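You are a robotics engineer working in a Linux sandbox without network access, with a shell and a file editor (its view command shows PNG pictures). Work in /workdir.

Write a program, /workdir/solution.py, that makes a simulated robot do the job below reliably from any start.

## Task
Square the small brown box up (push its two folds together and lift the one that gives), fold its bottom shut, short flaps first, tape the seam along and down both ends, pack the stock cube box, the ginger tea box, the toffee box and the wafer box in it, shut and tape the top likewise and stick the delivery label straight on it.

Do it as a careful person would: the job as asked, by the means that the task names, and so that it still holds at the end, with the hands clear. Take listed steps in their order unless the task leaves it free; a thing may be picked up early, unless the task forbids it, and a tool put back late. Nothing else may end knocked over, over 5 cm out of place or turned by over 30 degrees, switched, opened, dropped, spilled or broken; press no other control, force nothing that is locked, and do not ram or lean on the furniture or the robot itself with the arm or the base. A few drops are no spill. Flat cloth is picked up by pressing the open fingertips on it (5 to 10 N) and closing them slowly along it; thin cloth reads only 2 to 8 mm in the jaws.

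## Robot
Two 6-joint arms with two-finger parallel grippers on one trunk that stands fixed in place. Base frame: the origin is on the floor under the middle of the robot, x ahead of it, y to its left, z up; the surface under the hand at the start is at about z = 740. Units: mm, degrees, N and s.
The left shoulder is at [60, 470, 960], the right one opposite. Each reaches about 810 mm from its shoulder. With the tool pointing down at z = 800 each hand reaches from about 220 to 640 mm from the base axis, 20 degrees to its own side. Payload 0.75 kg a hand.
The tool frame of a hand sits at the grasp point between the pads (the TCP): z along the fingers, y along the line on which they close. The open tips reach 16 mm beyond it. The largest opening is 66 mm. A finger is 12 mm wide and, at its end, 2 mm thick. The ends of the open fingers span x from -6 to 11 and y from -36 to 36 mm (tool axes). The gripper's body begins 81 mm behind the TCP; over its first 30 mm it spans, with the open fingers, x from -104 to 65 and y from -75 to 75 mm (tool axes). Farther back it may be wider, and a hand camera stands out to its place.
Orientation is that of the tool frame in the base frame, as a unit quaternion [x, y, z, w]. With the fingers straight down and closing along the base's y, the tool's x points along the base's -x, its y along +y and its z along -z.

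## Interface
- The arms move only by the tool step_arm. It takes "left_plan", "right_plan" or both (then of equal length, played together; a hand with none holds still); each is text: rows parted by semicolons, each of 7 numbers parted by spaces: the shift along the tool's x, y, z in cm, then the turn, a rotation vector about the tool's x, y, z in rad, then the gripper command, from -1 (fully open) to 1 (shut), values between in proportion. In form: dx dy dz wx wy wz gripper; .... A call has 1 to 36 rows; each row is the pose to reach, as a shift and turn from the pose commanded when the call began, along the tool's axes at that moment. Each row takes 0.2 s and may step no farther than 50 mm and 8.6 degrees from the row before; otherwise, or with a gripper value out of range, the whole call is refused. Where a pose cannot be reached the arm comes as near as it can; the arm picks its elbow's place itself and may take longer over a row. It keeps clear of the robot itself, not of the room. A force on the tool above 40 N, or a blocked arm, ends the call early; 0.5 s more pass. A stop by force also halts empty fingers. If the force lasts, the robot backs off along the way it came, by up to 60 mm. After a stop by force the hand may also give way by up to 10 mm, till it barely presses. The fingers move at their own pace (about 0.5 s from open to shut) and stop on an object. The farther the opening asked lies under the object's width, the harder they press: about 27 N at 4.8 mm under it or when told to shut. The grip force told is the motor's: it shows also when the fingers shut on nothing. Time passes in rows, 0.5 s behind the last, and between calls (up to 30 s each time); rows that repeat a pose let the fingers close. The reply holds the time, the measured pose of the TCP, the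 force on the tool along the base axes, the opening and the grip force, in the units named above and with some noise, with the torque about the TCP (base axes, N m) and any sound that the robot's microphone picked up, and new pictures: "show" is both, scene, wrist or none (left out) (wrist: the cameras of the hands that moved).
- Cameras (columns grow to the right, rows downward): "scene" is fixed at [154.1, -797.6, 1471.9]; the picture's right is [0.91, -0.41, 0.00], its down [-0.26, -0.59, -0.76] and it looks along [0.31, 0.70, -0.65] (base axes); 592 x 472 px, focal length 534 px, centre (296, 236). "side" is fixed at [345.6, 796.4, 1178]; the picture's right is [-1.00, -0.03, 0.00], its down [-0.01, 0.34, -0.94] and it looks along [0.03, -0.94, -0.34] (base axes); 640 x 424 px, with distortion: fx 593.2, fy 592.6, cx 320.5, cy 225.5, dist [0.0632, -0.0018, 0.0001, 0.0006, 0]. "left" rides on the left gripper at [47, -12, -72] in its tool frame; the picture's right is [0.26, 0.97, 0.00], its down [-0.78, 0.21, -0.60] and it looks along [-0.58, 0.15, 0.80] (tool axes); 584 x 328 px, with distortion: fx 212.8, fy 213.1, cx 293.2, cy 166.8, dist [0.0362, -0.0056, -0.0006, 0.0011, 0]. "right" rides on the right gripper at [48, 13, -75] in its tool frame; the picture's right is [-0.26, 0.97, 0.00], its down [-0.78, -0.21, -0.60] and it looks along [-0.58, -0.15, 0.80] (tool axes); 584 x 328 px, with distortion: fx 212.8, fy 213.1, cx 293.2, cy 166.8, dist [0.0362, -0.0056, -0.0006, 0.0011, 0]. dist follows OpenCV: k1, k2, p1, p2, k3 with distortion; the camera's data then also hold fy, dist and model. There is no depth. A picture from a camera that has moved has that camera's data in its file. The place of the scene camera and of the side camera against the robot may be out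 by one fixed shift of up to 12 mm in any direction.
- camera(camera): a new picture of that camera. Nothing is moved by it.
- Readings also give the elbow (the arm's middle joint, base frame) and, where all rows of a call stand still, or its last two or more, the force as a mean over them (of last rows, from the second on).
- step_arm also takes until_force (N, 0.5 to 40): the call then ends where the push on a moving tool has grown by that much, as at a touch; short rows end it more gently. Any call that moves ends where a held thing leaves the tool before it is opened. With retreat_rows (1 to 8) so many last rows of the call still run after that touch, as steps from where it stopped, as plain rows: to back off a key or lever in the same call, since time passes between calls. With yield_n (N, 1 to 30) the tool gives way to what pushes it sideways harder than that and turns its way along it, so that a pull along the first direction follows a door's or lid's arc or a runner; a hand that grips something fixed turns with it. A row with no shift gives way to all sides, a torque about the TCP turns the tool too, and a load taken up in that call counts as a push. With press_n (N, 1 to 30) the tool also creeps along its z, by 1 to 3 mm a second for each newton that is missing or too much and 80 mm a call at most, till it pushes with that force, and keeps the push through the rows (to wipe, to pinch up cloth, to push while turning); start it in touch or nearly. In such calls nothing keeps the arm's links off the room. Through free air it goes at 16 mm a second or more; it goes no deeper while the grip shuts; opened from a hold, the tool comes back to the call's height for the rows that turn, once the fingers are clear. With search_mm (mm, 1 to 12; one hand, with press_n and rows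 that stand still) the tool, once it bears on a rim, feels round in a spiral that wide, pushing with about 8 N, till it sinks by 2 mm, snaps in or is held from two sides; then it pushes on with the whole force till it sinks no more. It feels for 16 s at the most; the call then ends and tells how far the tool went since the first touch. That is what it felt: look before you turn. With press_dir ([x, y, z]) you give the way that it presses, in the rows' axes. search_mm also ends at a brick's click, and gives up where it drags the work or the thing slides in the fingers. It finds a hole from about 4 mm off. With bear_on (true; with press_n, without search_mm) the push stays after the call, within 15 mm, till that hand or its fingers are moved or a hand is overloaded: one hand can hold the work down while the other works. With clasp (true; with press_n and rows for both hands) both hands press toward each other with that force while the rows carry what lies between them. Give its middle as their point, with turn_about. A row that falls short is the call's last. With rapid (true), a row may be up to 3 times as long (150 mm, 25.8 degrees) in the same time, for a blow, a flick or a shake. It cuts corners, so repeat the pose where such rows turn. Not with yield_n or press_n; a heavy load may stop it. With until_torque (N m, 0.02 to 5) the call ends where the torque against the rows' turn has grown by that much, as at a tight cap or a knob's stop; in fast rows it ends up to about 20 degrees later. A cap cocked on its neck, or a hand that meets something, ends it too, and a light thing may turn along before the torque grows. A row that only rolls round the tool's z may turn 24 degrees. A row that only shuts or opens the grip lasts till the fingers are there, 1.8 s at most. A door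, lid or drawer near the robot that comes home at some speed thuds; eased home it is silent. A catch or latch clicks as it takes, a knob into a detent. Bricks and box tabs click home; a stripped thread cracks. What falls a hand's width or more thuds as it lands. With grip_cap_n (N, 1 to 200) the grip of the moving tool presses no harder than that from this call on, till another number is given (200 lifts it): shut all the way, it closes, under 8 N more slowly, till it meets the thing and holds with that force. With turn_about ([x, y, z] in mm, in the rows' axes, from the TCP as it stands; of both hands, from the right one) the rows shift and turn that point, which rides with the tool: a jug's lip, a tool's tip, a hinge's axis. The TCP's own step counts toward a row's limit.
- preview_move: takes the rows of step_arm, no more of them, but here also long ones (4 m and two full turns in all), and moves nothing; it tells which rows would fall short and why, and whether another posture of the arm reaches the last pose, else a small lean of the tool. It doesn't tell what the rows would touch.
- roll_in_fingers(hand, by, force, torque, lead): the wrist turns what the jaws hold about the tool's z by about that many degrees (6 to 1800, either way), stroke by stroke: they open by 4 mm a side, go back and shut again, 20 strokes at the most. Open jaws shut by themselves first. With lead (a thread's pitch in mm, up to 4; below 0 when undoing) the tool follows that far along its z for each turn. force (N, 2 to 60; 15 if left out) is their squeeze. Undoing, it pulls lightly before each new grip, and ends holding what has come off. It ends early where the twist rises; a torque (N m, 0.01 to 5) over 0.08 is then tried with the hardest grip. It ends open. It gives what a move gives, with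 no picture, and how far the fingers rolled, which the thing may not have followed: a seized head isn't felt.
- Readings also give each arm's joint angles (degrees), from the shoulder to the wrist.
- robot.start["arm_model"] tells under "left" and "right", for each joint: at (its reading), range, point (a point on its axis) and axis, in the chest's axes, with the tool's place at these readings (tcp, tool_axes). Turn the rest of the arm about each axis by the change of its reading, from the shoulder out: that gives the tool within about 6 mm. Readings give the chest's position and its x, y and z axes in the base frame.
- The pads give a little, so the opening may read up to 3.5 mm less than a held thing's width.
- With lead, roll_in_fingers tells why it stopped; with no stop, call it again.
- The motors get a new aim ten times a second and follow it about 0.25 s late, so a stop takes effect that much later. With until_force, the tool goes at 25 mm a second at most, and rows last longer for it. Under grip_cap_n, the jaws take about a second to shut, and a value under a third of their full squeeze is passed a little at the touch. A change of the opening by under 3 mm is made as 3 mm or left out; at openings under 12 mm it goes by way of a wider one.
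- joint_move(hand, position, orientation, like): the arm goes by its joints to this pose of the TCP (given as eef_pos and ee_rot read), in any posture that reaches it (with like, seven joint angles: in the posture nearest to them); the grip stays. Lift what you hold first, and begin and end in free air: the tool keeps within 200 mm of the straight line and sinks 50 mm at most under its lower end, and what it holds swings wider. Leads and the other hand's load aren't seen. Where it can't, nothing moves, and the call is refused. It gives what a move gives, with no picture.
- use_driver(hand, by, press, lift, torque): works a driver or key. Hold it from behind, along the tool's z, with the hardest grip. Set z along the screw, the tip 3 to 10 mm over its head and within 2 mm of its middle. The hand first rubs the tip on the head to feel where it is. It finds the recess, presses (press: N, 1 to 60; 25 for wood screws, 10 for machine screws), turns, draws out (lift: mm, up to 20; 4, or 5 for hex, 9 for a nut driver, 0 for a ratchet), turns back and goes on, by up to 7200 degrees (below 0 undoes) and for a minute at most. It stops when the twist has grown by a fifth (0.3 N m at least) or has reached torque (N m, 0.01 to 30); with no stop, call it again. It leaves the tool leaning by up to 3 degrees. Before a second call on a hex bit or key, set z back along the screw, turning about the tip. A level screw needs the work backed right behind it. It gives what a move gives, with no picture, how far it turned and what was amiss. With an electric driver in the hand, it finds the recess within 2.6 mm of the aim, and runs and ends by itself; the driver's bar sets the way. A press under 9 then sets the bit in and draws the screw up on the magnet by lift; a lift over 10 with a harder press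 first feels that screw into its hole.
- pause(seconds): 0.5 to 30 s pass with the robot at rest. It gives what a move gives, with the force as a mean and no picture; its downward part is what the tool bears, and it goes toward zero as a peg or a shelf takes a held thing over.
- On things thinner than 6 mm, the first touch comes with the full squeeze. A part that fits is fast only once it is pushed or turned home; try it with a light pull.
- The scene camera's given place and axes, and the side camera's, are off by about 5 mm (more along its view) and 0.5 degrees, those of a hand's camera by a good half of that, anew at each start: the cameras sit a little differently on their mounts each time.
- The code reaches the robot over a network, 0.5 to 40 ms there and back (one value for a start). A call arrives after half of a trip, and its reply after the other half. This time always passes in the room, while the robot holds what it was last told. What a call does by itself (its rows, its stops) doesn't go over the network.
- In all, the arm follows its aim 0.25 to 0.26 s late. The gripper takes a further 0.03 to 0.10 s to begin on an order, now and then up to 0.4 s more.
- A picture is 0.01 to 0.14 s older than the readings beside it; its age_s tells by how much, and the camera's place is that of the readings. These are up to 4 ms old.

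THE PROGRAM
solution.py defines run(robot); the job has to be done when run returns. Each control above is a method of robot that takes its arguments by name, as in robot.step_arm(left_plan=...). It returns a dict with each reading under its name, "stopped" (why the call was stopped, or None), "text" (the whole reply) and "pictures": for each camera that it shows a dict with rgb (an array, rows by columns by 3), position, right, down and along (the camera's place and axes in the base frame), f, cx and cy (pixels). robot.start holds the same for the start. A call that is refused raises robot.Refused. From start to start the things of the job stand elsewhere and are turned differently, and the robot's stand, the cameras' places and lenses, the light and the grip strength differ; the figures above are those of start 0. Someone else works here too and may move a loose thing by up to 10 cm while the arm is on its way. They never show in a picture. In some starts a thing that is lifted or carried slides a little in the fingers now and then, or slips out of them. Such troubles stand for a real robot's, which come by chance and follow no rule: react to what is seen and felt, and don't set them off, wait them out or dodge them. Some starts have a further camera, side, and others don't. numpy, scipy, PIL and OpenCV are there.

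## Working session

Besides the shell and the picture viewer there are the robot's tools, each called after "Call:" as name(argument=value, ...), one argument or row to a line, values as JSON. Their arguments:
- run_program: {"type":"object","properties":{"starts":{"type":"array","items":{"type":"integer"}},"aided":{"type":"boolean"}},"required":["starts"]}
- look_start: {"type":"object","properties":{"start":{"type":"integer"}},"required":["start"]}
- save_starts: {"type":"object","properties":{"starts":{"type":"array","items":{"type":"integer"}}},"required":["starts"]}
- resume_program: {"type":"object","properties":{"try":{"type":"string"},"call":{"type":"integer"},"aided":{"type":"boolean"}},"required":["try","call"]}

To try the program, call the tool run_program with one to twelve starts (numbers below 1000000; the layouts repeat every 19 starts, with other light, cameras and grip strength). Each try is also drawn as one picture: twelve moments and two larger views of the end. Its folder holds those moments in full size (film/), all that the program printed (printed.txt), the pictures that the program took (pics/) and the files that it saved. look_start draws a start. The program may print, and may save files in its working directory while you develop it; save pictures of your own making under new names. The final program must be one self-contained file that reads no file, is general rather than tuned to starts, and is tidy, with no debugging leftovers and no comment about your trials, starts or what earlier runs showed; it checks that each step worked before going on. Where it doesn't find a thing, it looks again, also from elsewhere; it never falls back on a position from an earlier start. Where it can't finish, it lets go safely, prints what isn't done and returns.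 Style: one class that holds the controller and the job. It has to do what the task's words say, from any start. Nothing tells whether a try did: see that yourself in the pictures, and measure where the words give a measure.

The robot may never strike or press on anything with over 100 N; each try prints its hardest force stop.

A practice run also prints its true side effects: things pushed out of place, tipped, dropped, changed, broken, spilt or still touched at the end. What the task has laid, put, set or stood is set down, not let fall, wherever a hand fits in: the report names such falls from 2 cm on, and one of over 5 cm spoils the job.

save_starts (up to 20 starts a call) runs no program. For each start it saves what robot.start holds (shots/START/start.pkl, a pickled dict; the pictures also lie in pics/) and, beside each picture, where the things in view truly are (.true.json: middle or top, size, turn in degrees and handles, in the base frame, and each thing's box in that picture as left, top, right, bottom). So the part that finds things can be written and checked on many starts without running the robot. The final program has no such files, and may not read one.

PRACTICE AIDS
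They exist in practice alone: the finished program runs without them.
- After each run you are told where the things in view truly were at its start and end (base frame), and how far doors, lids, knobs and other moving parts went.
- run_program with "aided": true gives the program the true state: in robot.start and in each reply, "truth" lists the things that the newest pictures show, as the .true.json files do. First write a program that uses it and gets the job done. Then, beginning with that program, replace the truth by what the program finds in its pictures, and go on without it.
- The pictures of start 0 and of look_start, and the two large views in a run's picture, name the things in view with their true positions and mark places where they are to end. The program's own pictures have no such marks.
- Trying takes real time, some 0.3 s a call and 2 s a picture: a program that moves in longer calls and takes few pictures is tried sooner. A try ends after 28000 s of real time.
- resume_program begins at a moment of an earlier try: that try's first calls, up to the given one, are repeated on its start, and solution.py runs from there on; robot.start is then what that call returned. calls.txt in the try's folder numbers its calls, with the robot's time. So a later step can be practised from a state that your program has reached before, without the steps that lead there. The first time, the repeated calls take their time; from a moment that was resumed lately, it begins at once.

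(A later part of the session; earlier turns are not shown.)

```bash
cd /workdir && wc src/*.py && ls runs | tail -15
```

```text
   212   1211   7833 src/a_geom.py
    43    294   1850 src/b_box.py
    97    644   5202 src/b_see.py
   100    712   5128 src/b_things.py
   212   1962  11558 src/b_ways.py
   367   2421  19382 src/c_ctrl.py
   120    925   7895 src/d_look.py
   135    982   8352 src/e_find.py
   148    876   7959 src/f_carry.py
   651   4145  36627 src/g_job.py
     4      3     43 src/z_run.py
  2089  14175 111829 total
078_start29
078_start32
078_start36
079_start21
079_start25
079_start28
079_start38
079_start42
079_start46
079_start49
079_start50
079_start52
079_start53
079_start54
079_start56
```

```bash
cd /workdir && cat src/g_job.py
```

```text
    # -------------------------------------------------------------- making the box

    def box(self):
        return box_pose(self.stance, self.known[self.stance])

    def crease(self, flap):
        return hinge(flap, 0, self.known[self.stance][3])

    def squaring(self, x, ignore=()):
        """Both hands' ways for squaring a flat carton that lies at x, and their merit."""
        ignore = (*ignore, 'box', 'table')
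        stops = [(heel / 3 + abs(slant - 30) / 2, heel, slant, side) for heel in (0, 10) for slant in (30, 24, 36, 16) for side in (1, -1)]
        stop, left = self.choose('left', partial(squaring_stop, x), stops, ignore, 0)
        lifts = [(abs(y) / 10, (5.5, 4, 7)[self.setbacks % 3], y, side) for y in (0, -35, 35) for side in (1, -1)]
        lift, right = self.choose('right', partial(squaring_lift, x), lifts, ignore, OPEN)
        return {'left': stop, 'right': lift}, min(left, right)

    def standing(self, x, ignore=()):
        options = [(abs(along) / 5 + abs(abs(slant) - 20) / 8, along, slant, side)
                   for along in (0, -25, 25) for slant in (-30, -15, 0, 15, 22, 30, 37) for side in (1, -1)]
        return self.choose('right', partial(standing_up, x, box_pose('inverted', self.bench - CREEP)), options, (*ignore, 'box'), 50)

    def turning(self, x, filling, ignore=()):
        def script(hand, turn, rolls):
            return turning_over(hand, box_pose('inverted', x), box_pose('upright', filling), turn, rolls[hand])
        options = [(abs(left - 100) / 8 + right / 3, turn, dict(left=left, right=right))
                   for turn in (1, -1) for left in (100, 75, 125, 150) for right in (0, 12)]
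        return self.choose_both(script, options, (0, OPEN), ignore)

    def sliding(self, stance, x, place, ignore=()):
        def script(hand, along, pitches):
            return clasping(hand, box_pose(stance, x), box_pose(stance, place), 36 if stance == 'upright' else -30, along,
                            pitches[hand])
        options = [(abs(along) / 10 + (left + right - 18) / 4, along, dict(left=left, right=right))
                   for along in (0, -30, -60) for left in (9, 28) for right in (9, 28, 42)]
        return self.choose_both(script, options, (OPEN, OPEN), ignore)

    def closing(self, B, crease, ignore=()):
        options = [((turn - 38) / 1.5, side, turn) for side in (1, -1) for turn in (38, 46, 54)]
        return self.choose('left', partial(holding_long, B, crease), options, ('box', *ignore), OPEN)

    def folding_right(self, stance, x, flap, skew=0, ignore=()):
        script = partial(folding, box_pose(stance, x), hinge(flap, 0, skew), flap in (NEAR, FAR))
        options = [(abs(slant) / 2 + 36 - pitch, side, slant, pitch)
                   for side in (1, -1) for slant in (0, 8, -8, 16, -16) for pitch in (36, 30, 24)]
        return self.choose('right', script, options, ('box', *ignore), 0)

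    def course(self, stance, x, grip, ignore=()):
        """The tool's way when it tapes a box that stands at x, and its merit."""
        way = [taping(box_pose(stance, x), *step) @ grip for steps in taping_steps(stance, grip).values() for step in steps]
        return way, self.rate('right', way, ('box', 'tape gun', *ignore), 22, *gun_load(grip))[0]

    def sealing(self, stance, x, ignore=()):
        """The merits of the ways that tape a box at x, hold its long flaps and fold the right one."""
        yield self.course(stance, x, gun_grip(11), ignore)[1]
        yield self.closing(box_pose(stance, x), hinge(LEFT), ignore)[1] - 3
        yield self.folding_right(stance, x, RIGHT, 0, ignore)[1]

    def choose_places(self):
        """Chooses where the box is shut and where it is filled."""
        def for_filling(x):
            yield min(2 * gap(footprint(x), fixed), (x[0] - self.table[0]) / 2 - 25)
            yield self.turning(x, x, GOODS)[1] + 14

        def for_shutting(x):
            yield 2 * min(gap(footprint(x), fixed), gap(footprint(x - CREEP), fixed))
            yield (x[0] - self.table[0]) / 2 - 27
            yield from (merit + 11 for stance in ('upright', 'inverted') for merit in self.sealing(stance, x, GOODS))
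            yield self.sliding('upright', self.filling, x, GOODS)[1] + 12
            yield self.sliding('inverted', x, self.filling, GOODS)[1] + 12
        fixed = self.obstacles(('box', 'stand', 'shoulders', *GOODS))
        shifts = [(np.linalg.norm(shift) / 8, FILLING + shift) for shift in itertools.product((0, -15, 15, 30), range(0, 91, 15), (0, 6, -6))]
        (self.filling,), _ = self.best(shifts, lambda x: least(for_filling(x)))
        shifts = [(np.linalg.norm(np.multiply(shift, [1, .7, 2])) / 10, BENCH + shift)
                  for shift in itertools.product((0, 10, -10, 20, 30), (0, -20, -40, -60, 20), (0, -3, -6, 3))]
        (self.bench,), _ = self.best(shifts, lambda x: least(for_shutting(x)))

    def choose_drag(self):
        """Where to press on the flat carton and how to draw it so that it can be squared and stood up."""
        def merits(along, pull):
            x = dragged(flat, along, pull)
            yield 3 * (apply(lying(x), [[-140, -127, 0], [180, -127, 0]])[:, 0].min() - STAND - 8 * pull.any())
            if pull.any():
                yield 3 * (gap(flat_solids(x)[0], fixed) - min(room, 20)) + 30
                yield 3 * (x[0] - min(flat[0], self.table[0] + 105)) + 30
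            yield self.standing(squared(x), GOODS)[1] + 6
            yield self.squaring(x, GOODS)[1] + (2 if pull.any() else 8)
        fixed, flat = self.obstacles(('box', 'stand', 'shoulders', *GOODS)), self.known['flat']
        room = gap(flat_solids(flat)[0], fixed)
        drags = [(4 + far / 20, along, rot(UP, toward) @ EX * far)
                 for along in (-130, 0, 130) for far in (40, 70, 100) for toward in range(0, 360, 45)]
        return self.best([(0, 0, 0 * EX)] + drags, lambda *o: least(merits(*o)))[0]

    def make_room(self, place):
        """Moves the goods that are hard to grip, or that box or left hand would hit if the carton is squared at this place."""
        def free(name, x, margin):
            solid, = goods_solids(name, x)
            return gap(solid, areas) > margin and all((block_distance(c, solid) - r).min() > margin for c, r in lanes)
        areas = [footprint(self.bench - CREEP, 10), footprint(self.filling, 45)]
        areas += flat_solids(place) if np.abs(place - self.known['flat']).max() > 1 else []
        ways = [ways['left'] for ways, _ in (self.squaring(place), self.sliding('upright', self.filling, self.bench, GOODS),
                                             *[self.turning(x, self.filling, GOODS) for x in (self.bench, self.filling)])]
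        paths = [self.rate('left', way, ('box', 'table', *GOODS), 0)[1] for way in ways]
        lanes = [self.balls('left', path, 0) for path in paths if path is not None]
        for name in sorted(GOODS, key=lambda name: -self.known[name][1]):
            self.draw_goods(name, partial(free, name, margin=18))
            if not free(name, self.known[name], 9):
                if not any(self.shift_goods(name, [x for x in self.free_spots(name) if free(name, x, m)]) for m in (22, 12)):
                    raise Trouble('there is no free spot for the %s' % name)

    def lay_out(self):
        """Clears the work place, and draws the flat carton to where both hands get at it."""
        self.choose_places()
        for _ in range(4):
            flat = self.see('right', 'flat')
            along, pull = self.choose_drag()
            self.make_room(dragged(flat, along, pull))
            if not pull.any():
                return
            way, _ = self.choose('right', partial(dragging, flat, along, pull), [(0, 0), (0, 60), (0, -60)], ('box', 'table'), 0)
            self.opening['right'] = 0
            self.reach('right', way, ('box', 'table'))
            self.move({'right': way[1]}, mm=12)
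            self.move({'right': [shifted(way[2], -self.bear('right', 11) * UP), way[3]]}, mm=6)

    def square(self):
        self.lay_out()
        ways, _ = self.squaring(self.see('right', 'flat'))
        (stop, lift), inward = ways.values(), -lying(self.known['flat'])[:3, 0]
        self.together(ways, (0, OPEN), ('box', 'table'))
        if not self.unmoved('right', 'flat'):
            raise Trouble('the box has been moved')
        self.both(ways, 1, 1, 8)
        for harder in range(0, 21, 3):
            self.move({'right': shifted(lift[2], harder * inward)}, mm=3)
            if np.dot(self.reading['right_contact_force'], inward + UP / 3) < -13:
                break
        self.move({'right': [shifted(T, harder * share * inward) for T, share in zip(lift[3:7], (1, 1, .7, .3))]}, mm=4)
        self.move({'right': lift[7:9]}, mm=8)
        self.move({'left': stop[2:5], 'right': lift[8:11]}, mm=6)
        self.move({'right': lift[11]}, mm=5)
        if self.pressing('right', -UP) < 2:
            raise Trouble('the fold has not risen')
        self.move({'left': stop[5:]}, mm=15)
        self.move({'right': lift[12:]}, mm=8)
        self.note('tube', squared(self.known['flat']))
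        tube, views = self.see('right', 'tube'), [self.picture('right')]
        flat = self.search(views, flat_model, [self.known['flat']], [20, 20, 10])
        if abs(tube[3]) > 30 or self.cover(views, flat_model(flat)) > self.cover(views, THINGS['tube']['model'](tube)):
            self.note('flat', flat)
            raise Trouble('the box has sprung back')

    def stand_up(self):
        """Stands the tube on its top flaps, so that its bottom is up."""
        way, _ = self.standing(self.known['tube'])
        self.opening['right'] = OPEN
        self.park('left')
        self.reach('right', way, ('box',))
        self.move({'right': way[1]}, mm=12)
        if not 1 < self.jaws('right', 0) < 12:
            self.jaws('right', OPEN)
            raise Trouble('the fingers missed the flap')
        self.move({'right': way[2:6]}, mm=12, deg=4)
        self.jaws('right', 50)
        self.move({'right': way[6]})
        self.note('inverted', np.r_[self.bench - CREEP, .7 * self.known['tube'][3], np.zeros(4)])
        self.see('right', 'inverted')

    def turn_over(self):
        if self.turning(self.see('right', 'inverted'), self.filling)[1] < 3:
            self.slide(self.filling)
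        ways, _ = self.turning(self.known['inverted'], self.filling)
        self.together(ways, (0, OPEN))
        self.both(ways, 1, 1, 12)
        self.settle(*SIDE)
        for first, last, mm in ((2, 2, 4), (3, 16, 12), (17, 17, 5), (18, 19, 8)):
            self.both(ways, first, last, mm)
        self.note('inverted', np.r_[self.filling, self.known['inverted'][3:]])
        if self.taped(0, looks=1):
            raise Trouble('the box has not turned over')
        self.note('upright', np.r_[self.filling, np.zeros(5)])

    def clasp(self, place):
        ways, merit = self.sliding(self.stance, self.known[self.stance], place)
        if merit > WORST:
            self.together(ways, (OPEN, OPEN))
            self.both(ways, 1, 1, 12)
            self.settle(*SIDE)
            self.both(ways, 2, 2, 4)
            self.both(ways, 3, 6, 7)
            self.note(self.stance, np.r_[place, self.known[self.stance][3:]])
        return merit > WORST

    def tow(self, far):
        x, options = self.known[self.stance], [(abs(slant) / 4, slant, side) for slant in (0, 15, -15) for side in (1, -1)]
        way, merit = self.choose('right', partial(towing, self.box(), hinge(RIGHT, x[4 + RIGHT], x[3]), far), options, ('box',), 50)
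        if merit > WORST:
            self.opening['right'] = 50
            self.reach('right', way, ('box',))
            self.move({'right': way[1]}, mm=12)
            self.jaws('right', 0)
            self.move({'right': way[2]}, mm=6)
            self.jaws('right', 50)
            self.move({'right': way[3]})
            self.note(self.stance, np.r_[apply(lying(x), far * EX)[:2], x[2:]])
        return merit > WORST

    def slide(self, place, within=18):
        """Brings the standing box to a place between both hands, which have to turn farther than it does.

        They hardly take it along its seam: that way it is towed, as long as a long flap stands.
        """
        slack = 0
        for _ in range(5):
            x = self.known[self.stance]
            ahead, aside = (place - x[:3])[:2] @ lying(x)[:2, :2] * [x[4 + RIGHT] < 20, 1]
            across = max(abs(aside), 2.5 * abs(x[2] - place[2]))
            if max(abs(ahead), across) < within:
                return
            aim = place + [0, 0, slack * np.clip((place[2] - x[2]) / 3, -1, 1)]
            if abs(ahead) > across and self.tow(ahead):
                self.see('right', self.stance)
            elif self.clasp(aim):
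                slack = min(abs(aim[2] - self.see('right', self.stance)[2]), 14)
            else:
                return

    def bend_long_flaps(self, script, rest):
        ways, _ = self.choose_both(lambda hand, along: script(hand, self.box(), along), [(0, 0), (8, -25), (16, -50)], (OPEN, OPEN))
        self.together(ways, (OPEN, OPEN))
        self.both(ways, 1, 99, 7)
        self.note_flaps({LEFT: rest, RIGHT: rest})
        self.see('right', 'upright')

    # -------------------------------------------------------------- packing

    def next_goods(self):
        """The first of the goods still to be packed that lies, or can be laid, where the right hand can take it."""
        for name in GOODS:
            if name not in self.packed.values():
                if self.handy(name, self.known[name]) > GOOD or \
                        self.shift_goods(name, [x for x in self.free_spots(name) if self.handy(name, x) > GOOD]):
                    return name
        raise Trouble('the right hand cannot get at the goods')

    def pack(self, count):
        """Packs one more of the goods, unless there are so many in the box."""
        def way_in(column, row, tilt, turn):
            end = packing(self.box(), half, column, row, tilt) @ pose(R=rot(UP, turn)) @ grip
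            return [shifted(end, self.box()[:3, :3] @ [-x * column, -y * row, z]) for x, y, z in ((10, 25, 200), (2, 2, 35), (0, 0, 2))]
        if len(self.packed) >= count:
            return
        if self.see('right', 'upright')[[4 + LEFT, 4 + RIGHT]].mean() > -10:
            self.bend_long_flaps(spreading, -25)
        name = self.next_goods()
        grip = self.lift_goods('right', name, PACKING_GRIPS)
        half = goods_solids(name, self.known[name])[0][1]
        options = [(abs(tilt - 15) / 2 - row + 40 * (column * (GOODS[name][1][2] - 35) < 0), column, row, tilt, turn)
                   for column, row in itertools.product((1, -1), repeat=2) if (column, row) not in self.packed
                   for tilt in (12, 15, 18, 21) for turn in (0, 180)]
        opening = min(2 * half[1] + 9, OPEN)
        (column, row, *rest), _ = self.best(options, lambda *o: self.rate('right', way_in(*o), ('table',), opening)[0])
        self.put('right', way_in(column, row, *rest), opening, 'upright')
< truncated lines 265-384 >
...0, 0])
        fits = [rough + [a, x + a / 2, y, z + a, 0] for a in range(-8, 9, 2) for x, y, z in itertools.product((-2, 0, 2), repeat=3)]
        for width, count in ((5, 14), (3, 8), (1.7, 4)):
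            fits = sorted(fits, key=partial(misfit, width=width))[:count] + [self.seat]
            fits = [minimize(misfit, s, width, options=dict(eps=.03, maxiter=25)).x for s in fits]
        found = min(fits, key=partial(misfit, width=1.7))
        self.seat = found if misfit(found, 1.7) < -.3 * len(GUN_EDGES) else rough
        self.grip = inv(gun(self.seat * [1, 1, 1, 1, 0]))

    def find_gun(self):
        """Finds the gun, and draws it over the table if it has fallen or lies where it cannot be taken for taping."""
        def merit(x):
            return self.rate('right', descent(lying(x, GUN_HEIGHT) @ gun_grip(15)), ('tape gun', 'table'), 44)[0]

        def room(x):
            return min(gap(solid, self.obstacles(('tape gun', 'shoulders'))) for solid in gun_solids(x)[2:])
        x = self.see('right', 'tape gun')
        if self.gun_home is None or 'tape gun' not in self.dropped and np.abs(x - self.gun_home).max() > 35:
            shifts = [(11 + ahead / 20 + turn / 3, x + [ahead, 0, turn]) for ahead in (0, 30) for turn in (0, 9, 16)]
            (self.gun_home,), _ = self.best([(0, x)] + shifts, merit)
        for _ in range(6):
            x = self.known['tape gun']
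            away = np.r_[self.gun_home[:2] - x[:2], wrap(self.gun_home[2] - x[2], 360)]
            if np.abs(away / [2, 2, 1]).max() < (8 if merit(x) > 0 else 3):
                break
            self.dropped['tape gun'] = 'right'
            steps = [(10 * (2 - far - turn), away * [far, far, turn]) for far in (1, .5, 0) for turn in (1, .6, .3, 0)]
            steps = [(cost - min(0, *map(room, x + np.outer([.3, .6, 1], step))), step) for cost, step in steps
                     if np.abs(step).max() > .25 * np.abs(away).max()]
            options = [(cost + along / 10 + abs(slant) / 6 - turn / 60, x + step, along, slant, turn) for cost, step in steps
                       for along, slant in ((0, 0), (0, 24), (40, -15), (90, -25), (90, 0), (100, 32)) for turn in (180, 0)]
            self.draw('right', 'tape gun', lambda *o: gun_drawing(self.known['tape gun'], *o), options, 22, 44, 100)
        self.dropped.pop('tape gun', None)

    def take_gun(self):
        """Brings the gun to the far end of the box, and tells whether it sits well enough in the hand to tape with."""
        course = partial(self.course, self.stance, self.known[self.stance])
        self.find_gun()
        costs = {slant: 38 - slant - course(gun_grip(slant))[1] for slant in (15, 11, 7)}
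        options = [(cost + abs(aside - 76) / 10 - turn / 8 + nearer / 15, slant, aside, turn, nearer)
                   for slant, cost in costs.items() for aside in (76, 60) for turn in (0, -20, -40) for nearer in (0, 50, 100)]
        self.take('right', 'tape gun', lambda *o: gun_picking(self.known['tape gun'], *o), options, 22, 44, 100)
        G = lying(self.known['tape gun'], GUN_HEIGHT)
        self.grip = inv(G) @ self.aim('right') @ pose((inv(self.aim('right')) @ self.at('right'))[:3, 3] * [1, 0, 1])
        self.held['right'], self.load['right'] = gun_load(self.grip)
        self.move({'right': self.holding['right'][1][3:]}, mm=8, deg=3)
        self.reach('right', course(self.grip)[0], ('box',))
        self.see_gun()
        return any(path[0, 4] * self.wanted['right'][4] > 0 and self.ease(path) > 3 for path in self.ways('right', course(self.grip)[0]))

    def roll(self, steps, mm=6, pried=0):
        """Takes the gun through some steps, and gives what was heard: tape rips as it is laid, and snaps as it is cut."""
        grip, self.heard = about(self.grip[:3, 3], UP, pried) @ self.grip, ''
        self.move({'right': [taping(self.box(), *step) @ grip for step in steps]}, mm=mm, deg=3)
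        return self.heard

    def pried(self, width):
        """The degrees by which the gun has given way, from how far it pries the jaws open beyond this width."""
        return np.clip(4.7 * (self.reading['right_width'] - width), 0, 18)

    def roll_on(self, steps, width):
        """Feels for an end of the box with the roller and rolls along it, again and harder if the tape does not take."""
        before, (x, *first), (_, *last) = steps
        end = np.sign(x)
        for harder in (0, 3, 6):
            taken = 'rip' in self.roll([before, (x - end * harder, *first)], 4, -end * self.pried(width))
            pried = -end * self.pried(width)
            gun = self.at('right') @ inv(self.grip) @ about(self.grip[:3, 3], UP, -pried)
            wall, _, z = apply(inv(self.box()) @ gun, ROLLER)
            aim = wall - end * (11 + harder)
            if 'rip' in self.roll([(aim, z + 5, *first[1:]), (aim, *last)], 4, pried) and taken or harder == 6:
                return
            self.roll([(before[0] + 5 * end, *last), (before[0] + 5 * end, *first)], 8, pried)

    def cut(self, steps, width):
        return any('snap' in self.roll([(x + deeper, *rest) for x, *rest in steps], 6, self.pried(width)) for deeper in (0, 4, 8))

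    def tape(self):
        """Runs the gun up the far end, along the seam and down the near end, and cuts the tape there."""
        for _ in range(2):
            if self.take_gun():
                break
            self.put_back('right')
        else:
            raise Trouble('the tape gun keeps slipping')
        steps, width = taping_steps(self.stance, self.grip), self.reading['right_width']
        self.roll(steps['come'], mm=10)
        self.roll_on(steps['up'], width)
        self.roll(steps['over'])
        self.see_gun(again=True)
        steps = taping_steps(self.stance, self.grip)
        self.roll(steps['start'])
        aside, _ = self.choose('left', partial(holding_aside, self.aim('left'), self.box()),
                               [(turn / 2, turn) for turn in range(0, 33, 8)], ('box',))
        self.move({'left': aside[1:]}, mm=10)
        self.roll(steps['along'])
        self.roll(steps['round'])
        self.see_gun(again=True)
        self.roll_on(steps['down'], width)
        cut = self.cut(steps['cut'], width)
        self.roll(steps['off'], mm=10)
        self.move({'left': [aside[2], back(aside[2], 100)]})
        self.busy.clear()
        self.put_back('right')
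        if not cut:
            raise Trouble('the tape was not cut')

    def taped(self, end, looks=3):
        """Whether there is tape down the far (1) or the near end (-1), or along the seam (0). In one look, glare may hide it."""
        B = self.box()
        points = np.linspace([113.5 * end, 0, 43], [113.5 * end, 0, 21], 6) if end else np.linspace([-95, 0, TOP], [95, 0, TOP], 20)
        places = self.viewpoints('right', apply(B, points.mean(0)), (180, 280), (30, 55) if end else (10, 45), ('box',),
                                 heading(-end * B[:3, 0]) + np.array([-35, 35]) if end else (0, 360), 22, 1000)
        if not len(places):
            raise Trouble('the tape is not to be seen')
        self.opening['right'], seen, found, tried = OPEN, False, False, []
        for _ in range(looks):
            self.go_to_any('right', [q for q in places if all(np.abs(q - p)[:3].max() > .2 for p in tried)] or places)
            tried.append(self.wanted['right'])
            view = self.picture('right')
            pixels = np.array([project(view, self.camera(view), apply(B, points + y * EY)) for y in (-7, 7, -52, 52)]).T[::-1]
            hue = map_coordinates(cv2.blur(view['layers'][0] - view['layers'][1], (3, 3)), pixels, order=1)
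            light = np.log(map_coordinates(view['layers'][2], pixels, order=1) + .02)
            visible = map_coordinates(view['colours'] != COLOURS.index('hidden'), pixels, order=0).all(1)
            browner, brighter = (shade[:, :2].min(1) - shade[:, 2:].max(1) for shade in (hue, light))
            self.log('HUE', end, fmt(100 * browner[visible]), fmt(100 * brighter[visible]))
            seen, found = seen | visible, found | visible & ((browner > .12) | (brighter > .1))
            if found.sum() > .8 * max(seen.sum(), len(points) / 2):
                return True
        return False

    def seal(self):
        """Shuts and tapes the upper end of the box, unless that is found done."""
        folded = self.known[self.stance][4 + RIGHT] > 30
        self.see('right', self.stance, otherwise={LEFT: 50, RIGHT: 50} if folded else None)
        if folded:
            if all(map(self.taped, (1, 0, -1))):
                return
            self.note_flaps({LEFT: 50, RIGHT: 50})
        self.shut()
        self.tape()
        if not all(map(self.taped, (1, 0, -1))):
            raise Trouble('the tape has gaps')

    # -------------------------------------------------------------- the label

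    def labelling(self):
        """The left hand's ways to peel the label off and to lay it on the box, the label's place there, and their merit."""
        def ways(turn, side, aside):
            grip, place = label_grip(turn, side), self.box() @ pose([0, aside, TOP])
            return peeling(lying(self.known['feeder'], FEEDER_HEIGHT), grip), laying(place, grip), place

        def merit(*option):
            return least(self.rate('left', way, (touched,), 26)[0] for way, touched in zip(ways(*option), ('feeder', 'box')))
        option, found = self.best([(abs(turn + 15) / 5 + aside / 10, turn, side, aside)
                                   for turn in (0, -15, -25, -35, -45) for side in (1, -1) for aside in (0, 12, 25)], merit)
        return *ways(*option), found

    def peel(self):
        """Takes the label from its feeder; the box makes way if it has to."""
        self.see('left', 'feeder')
        if self.labelling()[3] < GOOD:
            self.see('right', 'upright')
            self.slide(self.filling)
        way = self.labelling()[0]
        self.opening['left'] = 26
        self.reach('left', way, ('feeder',))
        self.settle('left')
        self.move({'left': way[1]}, mm=6)
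        self.jaws('left', 0)
        self.move({'left': way[2:]}, mm=6)
        self.pinch = inv(lying(self.known['feeder'], FEEDER_HEIGHT)) @ way[1]

    def label_error(self, place):
        """The label's pose as seen from the place where it should lie."""
        self.note('label', [*place[:2, 3], heading(place[:, 0])])
        return inv(place) @ lying(self.see('right', 'label'), place[2, 3])

    def lay_label(self):
        """Lays the label on the box without letting go of it, and again if it lies askew. Gives its place and the hand's way."""
        self.busy = {'left'}
        for _ in range(3):
            self.see('right', 'upright')
            places = [(aside / 10, self.box() @ pose([0, aside, TOP])) for aside in (0, 12, 25)]
            (place,), _ = self.best(places, lambda place: self.rate('left', laying(place, self.pinch), ('box',))[0])
            lay, self.held['left'] = laying(place, self.pinch), np.array([[0, 0, 65, 50.]])
            self.reach('left', lay, ('box',))
            self.held['left'] = np.zeros((0, 4))
            if self.unmoved('right', 'upright'):
                self.move({'left': lay[1:3]}, mm=6, deg=3)
                error = self.label_error(place) if self.setbacks < 2 else pose()
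                if np.less(apart(error, pose()), (18, 4)).all():
                    return place, lay
                self.move({'left': lay[1::-1]}, mm=8, deg=3)
                self.pinch = inv(error) @ self.pinch
        raise Trouble('the label does not lie straight')

    def label(self):
        if self.pinch is None:
            self.peel()
        place, lay = self.lay_label()
        self.dab(place, [38])
        self.opening['left'], self.pinch = 14, None
        self.move({'left': [lay[3], lay[3]]})
        self.move({'left': lay[4]}, mm=4)
        self.move({'left': lay[5]})
        self.busy.clear()
        self.move({'right': shifted(self.aim('right'), 35 * UP)})
        self.dab(place, [14, -14, -42])
        self.move({'right': shifted(self.aim('right'), 60 * UP)})
        print('The label lies %.0f mm and %.0f degrees off its place.' % apart(self.label_error(place), pose()))

    def dab(self, place, spots):
        """Presses the label on at some spots along it, and stays on the last."""
        way, _ = self.choose('right', partial(dabbing, place, spots), [(0, 1), (0, -1)], ('box',), 36)
        self.opening['right'] = 36
        self.reach('right', way, ('box',))
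        self.move({'right': way[1:]}, mm=6)

    # -------------------------------------------------------------- the whole job

    def let_go(self):
        """Draws both hands back from whatever they touch, and sets down what they hold."""
        self.busy.clear()
        for hand in SIDE:
            width = self.reading[hand + '_width']
            if self.lost(hand):
                name = self.unload(hand)
                self.dropped[name] = hand
                self.note(name, np.r_[self.at(hand)[:2, 3], self.known[name][2:]])
                self.jaws(hand, OPEN, grip_cap_n=200)
            elif hand not in self.holding and width > self.opening[hand] + 1.5:
                self.jaws(hand, min(width + 25, OPEN), grip_cap_n=200)
            ways = [shifted(back(self.at(hand), far), up * UP) for far, up in ((50, 40), (0, 60), (50, 0))]
            ways = [T for T in ways if self.follow(hand, self.wanted[hand], [T], [6]) is not None]
            if ways and self.clearance(hand, self.wanted[hand])[0] < 20:
                self.move({hand: ways[0]}, mm=10)
        for hand in list(self.holding):
            self.put_back(hand)
        for hand in SIDE:
            self.park(hand)

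    def steps(self):
        return [('find the things', self.survey), ('square the box', self.square), ('stand it up', self.stand_up),
                ('shut and tape its bottom', self.seal), ('turn it over', self.turn_over),
                *[('pack %d of the goods' % count, partial(self.pack, count)) for count in (1, 2, 3, 4)],
                ('shut and tape the top', self.seal), ('stick the label on', self.label), ('clear the hands', self.let_go)]

    def attempt(self, what, step):
        try:
            step()
            return True
        except Exception as trouble:
            print('Could not %s: %s.' % (what, trouble))
            return False

    def work(self):
        steps = self.steps()
        for k, (what, step) in enumerate(steps):
            for self.setbacks in range(5):
                if self.attempt(what, step):
                    break
                for remedy in (('let go', self.let_go), ('find what has fallen', self.find_fallen_goods)):
                    self.attempt(*remedy) or self.attempt(*remedy)
            else:
                print('Not done: %s.' % ', '.join(what for what, _ in steps[k:]))
                return
        print('The box is packed, taped and labelled.')
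```

```bash
cd /workdir && sed -n 262,388p src/g_job.py
```

```text
        opening = min(2 * half[1] + 9, OPEN)
        (column, row, *rest), _ = self.best(options, lambda *o: self.rate('right', way_in(*o), ('table',), opening)[0])
        self.put('right', way_in(column, row, *rest), opening, 'upright')
        self.note(name, [*self.at('right')[:2, 3], *self.known[name][2:]])
        if not len(self.in_box(name)):
            self.dropped[name] = 'right'
            raise Trouble('the %s is not in the box' % name)
        self.packed[column, row] = name
        del self.solids[name]

    def in_box(self, name):
        """The points in the box at which the right hand's camera sees one of the goods. In the shade, blue is as dull as the table."""
        grid = np.mgrid[-95:96:10, -55:56:10, -12:-11].reshape(3, -1).T
        found = grid[self.shows(self.picture('right'), apply(self.box(), grid), GOODS[name][0].replace('blue', 'blue table'))]
        return found if len(found) > 6 else found[:0]

    def find_fallen_goods(self):
        for name in set(self.dropped) & set(GOODS):
            inside = []
            if self.stance == 'upright':
                self.go_to_any('right', self.viewpoints('right', self.box()[:3, 3], (250, 330), (0, 12), ('box', name), below=0))
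                inside = self.in_box(name)
            if len(inside):
                free = [place for place in itertools.product((1, -1), repeat=2) if place not in self.packed]
                self.packed[max(free, key=inside.mean(0)[:2].dot)] = name
                del self.solids[name]
            else:
                self.see(self.dropped[name], name)
            del self.dropped[name]

    # -------------------------------------------------------------- shutting and taping

    def fold(self, flap):
        way, _ = self.folding_right(self.stance, self.known[self.stance], flap, self.known[self.stance][3])
        self.opening['right'] = 0
        self.reach('right', way, ('box',))
        self.move({'right': way[1]}, mm=15)
        self.move({'right': way[2:]}, mm=7)
        return way

    def note_flaps(self, angles):
        self.note(self.stance, with_flaps(self.known[self.stance], angles))

    def fold_short_flaps(self):
        """Folds each short flap past level. If it pushes the box away instead, it is folded again after the other."""
        lowest = self.known[self.stance][[4 + LEFT, 4 + RIGHT]].min()
        if lowest < -12:
            self.bend_long_flaps(partial(raising, start=lowest), 5)
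        for flap in (NEAR, FAR, NEAR, FAR):
            if self.known[self.stance][4 + flap] < 52:
                self.slide(self.bench - CREEP * (self.known[self.stance][3] > 7), 24)
                before, way = self.box(), self.fold(flap)
                self.move({'right': [way[-3], shifted(way[-3], 100 * UP)]})
                self.note_flaps({flap: 68})
                self.see('right', self.stance, otherwise={flap: 10})
                if apart(before, self.box())[0] > 26:
                    self.note_flaps({flap: 20})
        if self.known[self.stance][[4 + NEAR, 4 + FAR]].min() < 45:
            raise Trouble('the short flaps do not stay folded')

    def line_up(self, within):
        """Slides the box to where it is shut, the more exactly the worse the arms get at it where it stands."""
        merit = least(self.sealing(self.stance, self.known[self.stance]))
        self.slide(self.bench, within if merit > 3 else 15 if merit > -10 else 9)

    def fold_in(self):
        """Folds the short upper flaps, and the left one over them so that it keeps them down."""
        self.fold_short_flaps()
        self.line_up(22)
        fold, _ = self.choose('left', partial(folding_left, self.box(), self.crease(LEFT)),
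                              [(0, 0, 0), (5, -10, 7), (10, -20, 14), (15, -30, 20)], ('box',), OPEN)
        hold = holding_short(self.box())
        self.together({'left': fold, 'right': hold}, (OPEN, OPEN))
        self.move({'right': hold[1]})
        self.move({'right': hold[2:]}, mm=6, deg=3)
        self.move({'right': shifted(hold[3], -np.clip(2 + 1.5 * self.pressing('right', -UP), 2, 11) * UP)}, mm=3)
        self.move({'left': fold[1]}, mm=15)
        self.move({'left': fold[2:6]}, mm=7)
        self.move({'right': [shifted(hold[3], 30 * UP), back(shifted(hold[3], 30 * UP), 100)]})
        self.move({'left': fold[6]}, mm=7)
        jammed = self.pressing('left', -UP) > 24
        self.move({'left': fold[11 if jammed else 7:]}, mm=7 if jammed else 10)
        self.move({'left': shifted(fold[-1], [-30, 190, 30])})
        if jammed:
            self.note_flaps({NEAR: 50, FAR: 50} if self.setbacks % 2 else {})
            raise Trouble('the long flap has jammed on a short one')
        self.note_flaps({NEAR: 85, FAR: 85, LEFT: 43})
        self.see('right', self.stance)

    def shut(self):
        """Folds the upper flaps, and leaves the left hand holding them down."""
        if self.known[self.stance][[4 + NEAR, 4 + FAR]].mean() < 76 or self.known[self.stance][4 + LEFT] < 20:
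            self.fold_in()
        self.line_up(40)
        self.fold(RIGHT)
        self.note_flaps({RIGHT: 90})
        self.busy = {'right'}
        hold, _ = self.closing(self.box(), self.crease(LEFT))
        self.opening['left'] = OPEN
        self.reach('left', hold, ('box',))
        self.move({'left': hold[1:]}, mm=7)
        self.move({'right': shifted(self.aim('right'), self.box()[:3, :3] @ [0, -60, 100])})
        self.busy = {'left'}
        self.note_flaps(dict.fromkeys(range(4), 90))
        if self.pressing('left', -UP) < 20 or all(self.see('right', self.stance, otherwise={RIGHT: angle})[4 + RIGHT] < 70
                                                  for angle in (45, 90)):
            raise Trouble('the long flaps are not down')

    def see_gun(self, again=False):
        """Finds how the gun sits between the jaws: roughly by its colours, then by its edges. It seldom slides again."""
        def gun(s):
            return shifted(about([2, 0, 4], UP, s[4]) @ about([2, 0, 4], EY, s[0]), s[1:4]) @ inv(gun_grip(11))

        def misfit(s, width):
            pixels = project(view, self.mount['right'], apply(gun(s), GUN_EDGES))
            misses = map_coordinates(to_edge, pixels.T[::-1], order=1, cval=1.3 * width)
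            slid = again * min((((s - self.seat) / [.8, 1, 2, 1, 9]) ** 2).sum(), 30)
            return slid + ((s / [20, 3, 2, 3, 1.5]) ** 2).sum() - np.exp(-(misses / width) ** 2).sum()
        view = self.picture('right')
        slopes = [cv2.Sobel(1000 * view['logs'], -1, *axis).astype(np.int16) for axis in ((1, 0), (0, 1))]
        to_edge = cv2.distanceTransform(255 - cv2.Canny(*slopes, 110, 260, L2gradient=True), cv2.DIST_L2, 0)
        rough = self.search([view], lambda s: gun_model(self.at('right') @ gun(s)),
                            [np.r_[a, 2, 0, 0, 1] for a in range(-42, 31, 6)], [3, 3, 2, 0, 0])
        fits = [rough + [a, x + a / 2, y, z + a, 0] for a in range(-8, 9, 2) for x, y, z in itertools.product((-2, 0, 2), repeat=3)]
        for width, count in ((5, 14), (3, 8), (1.7, 4)):
            fits = sorted(fits, key=partial(misfit, width=width))[:count] + [self.seat]
            fits = [minimize(misfit, s, width, options=dict(eps=.03, maxiter=25)).x for s in fits]
```

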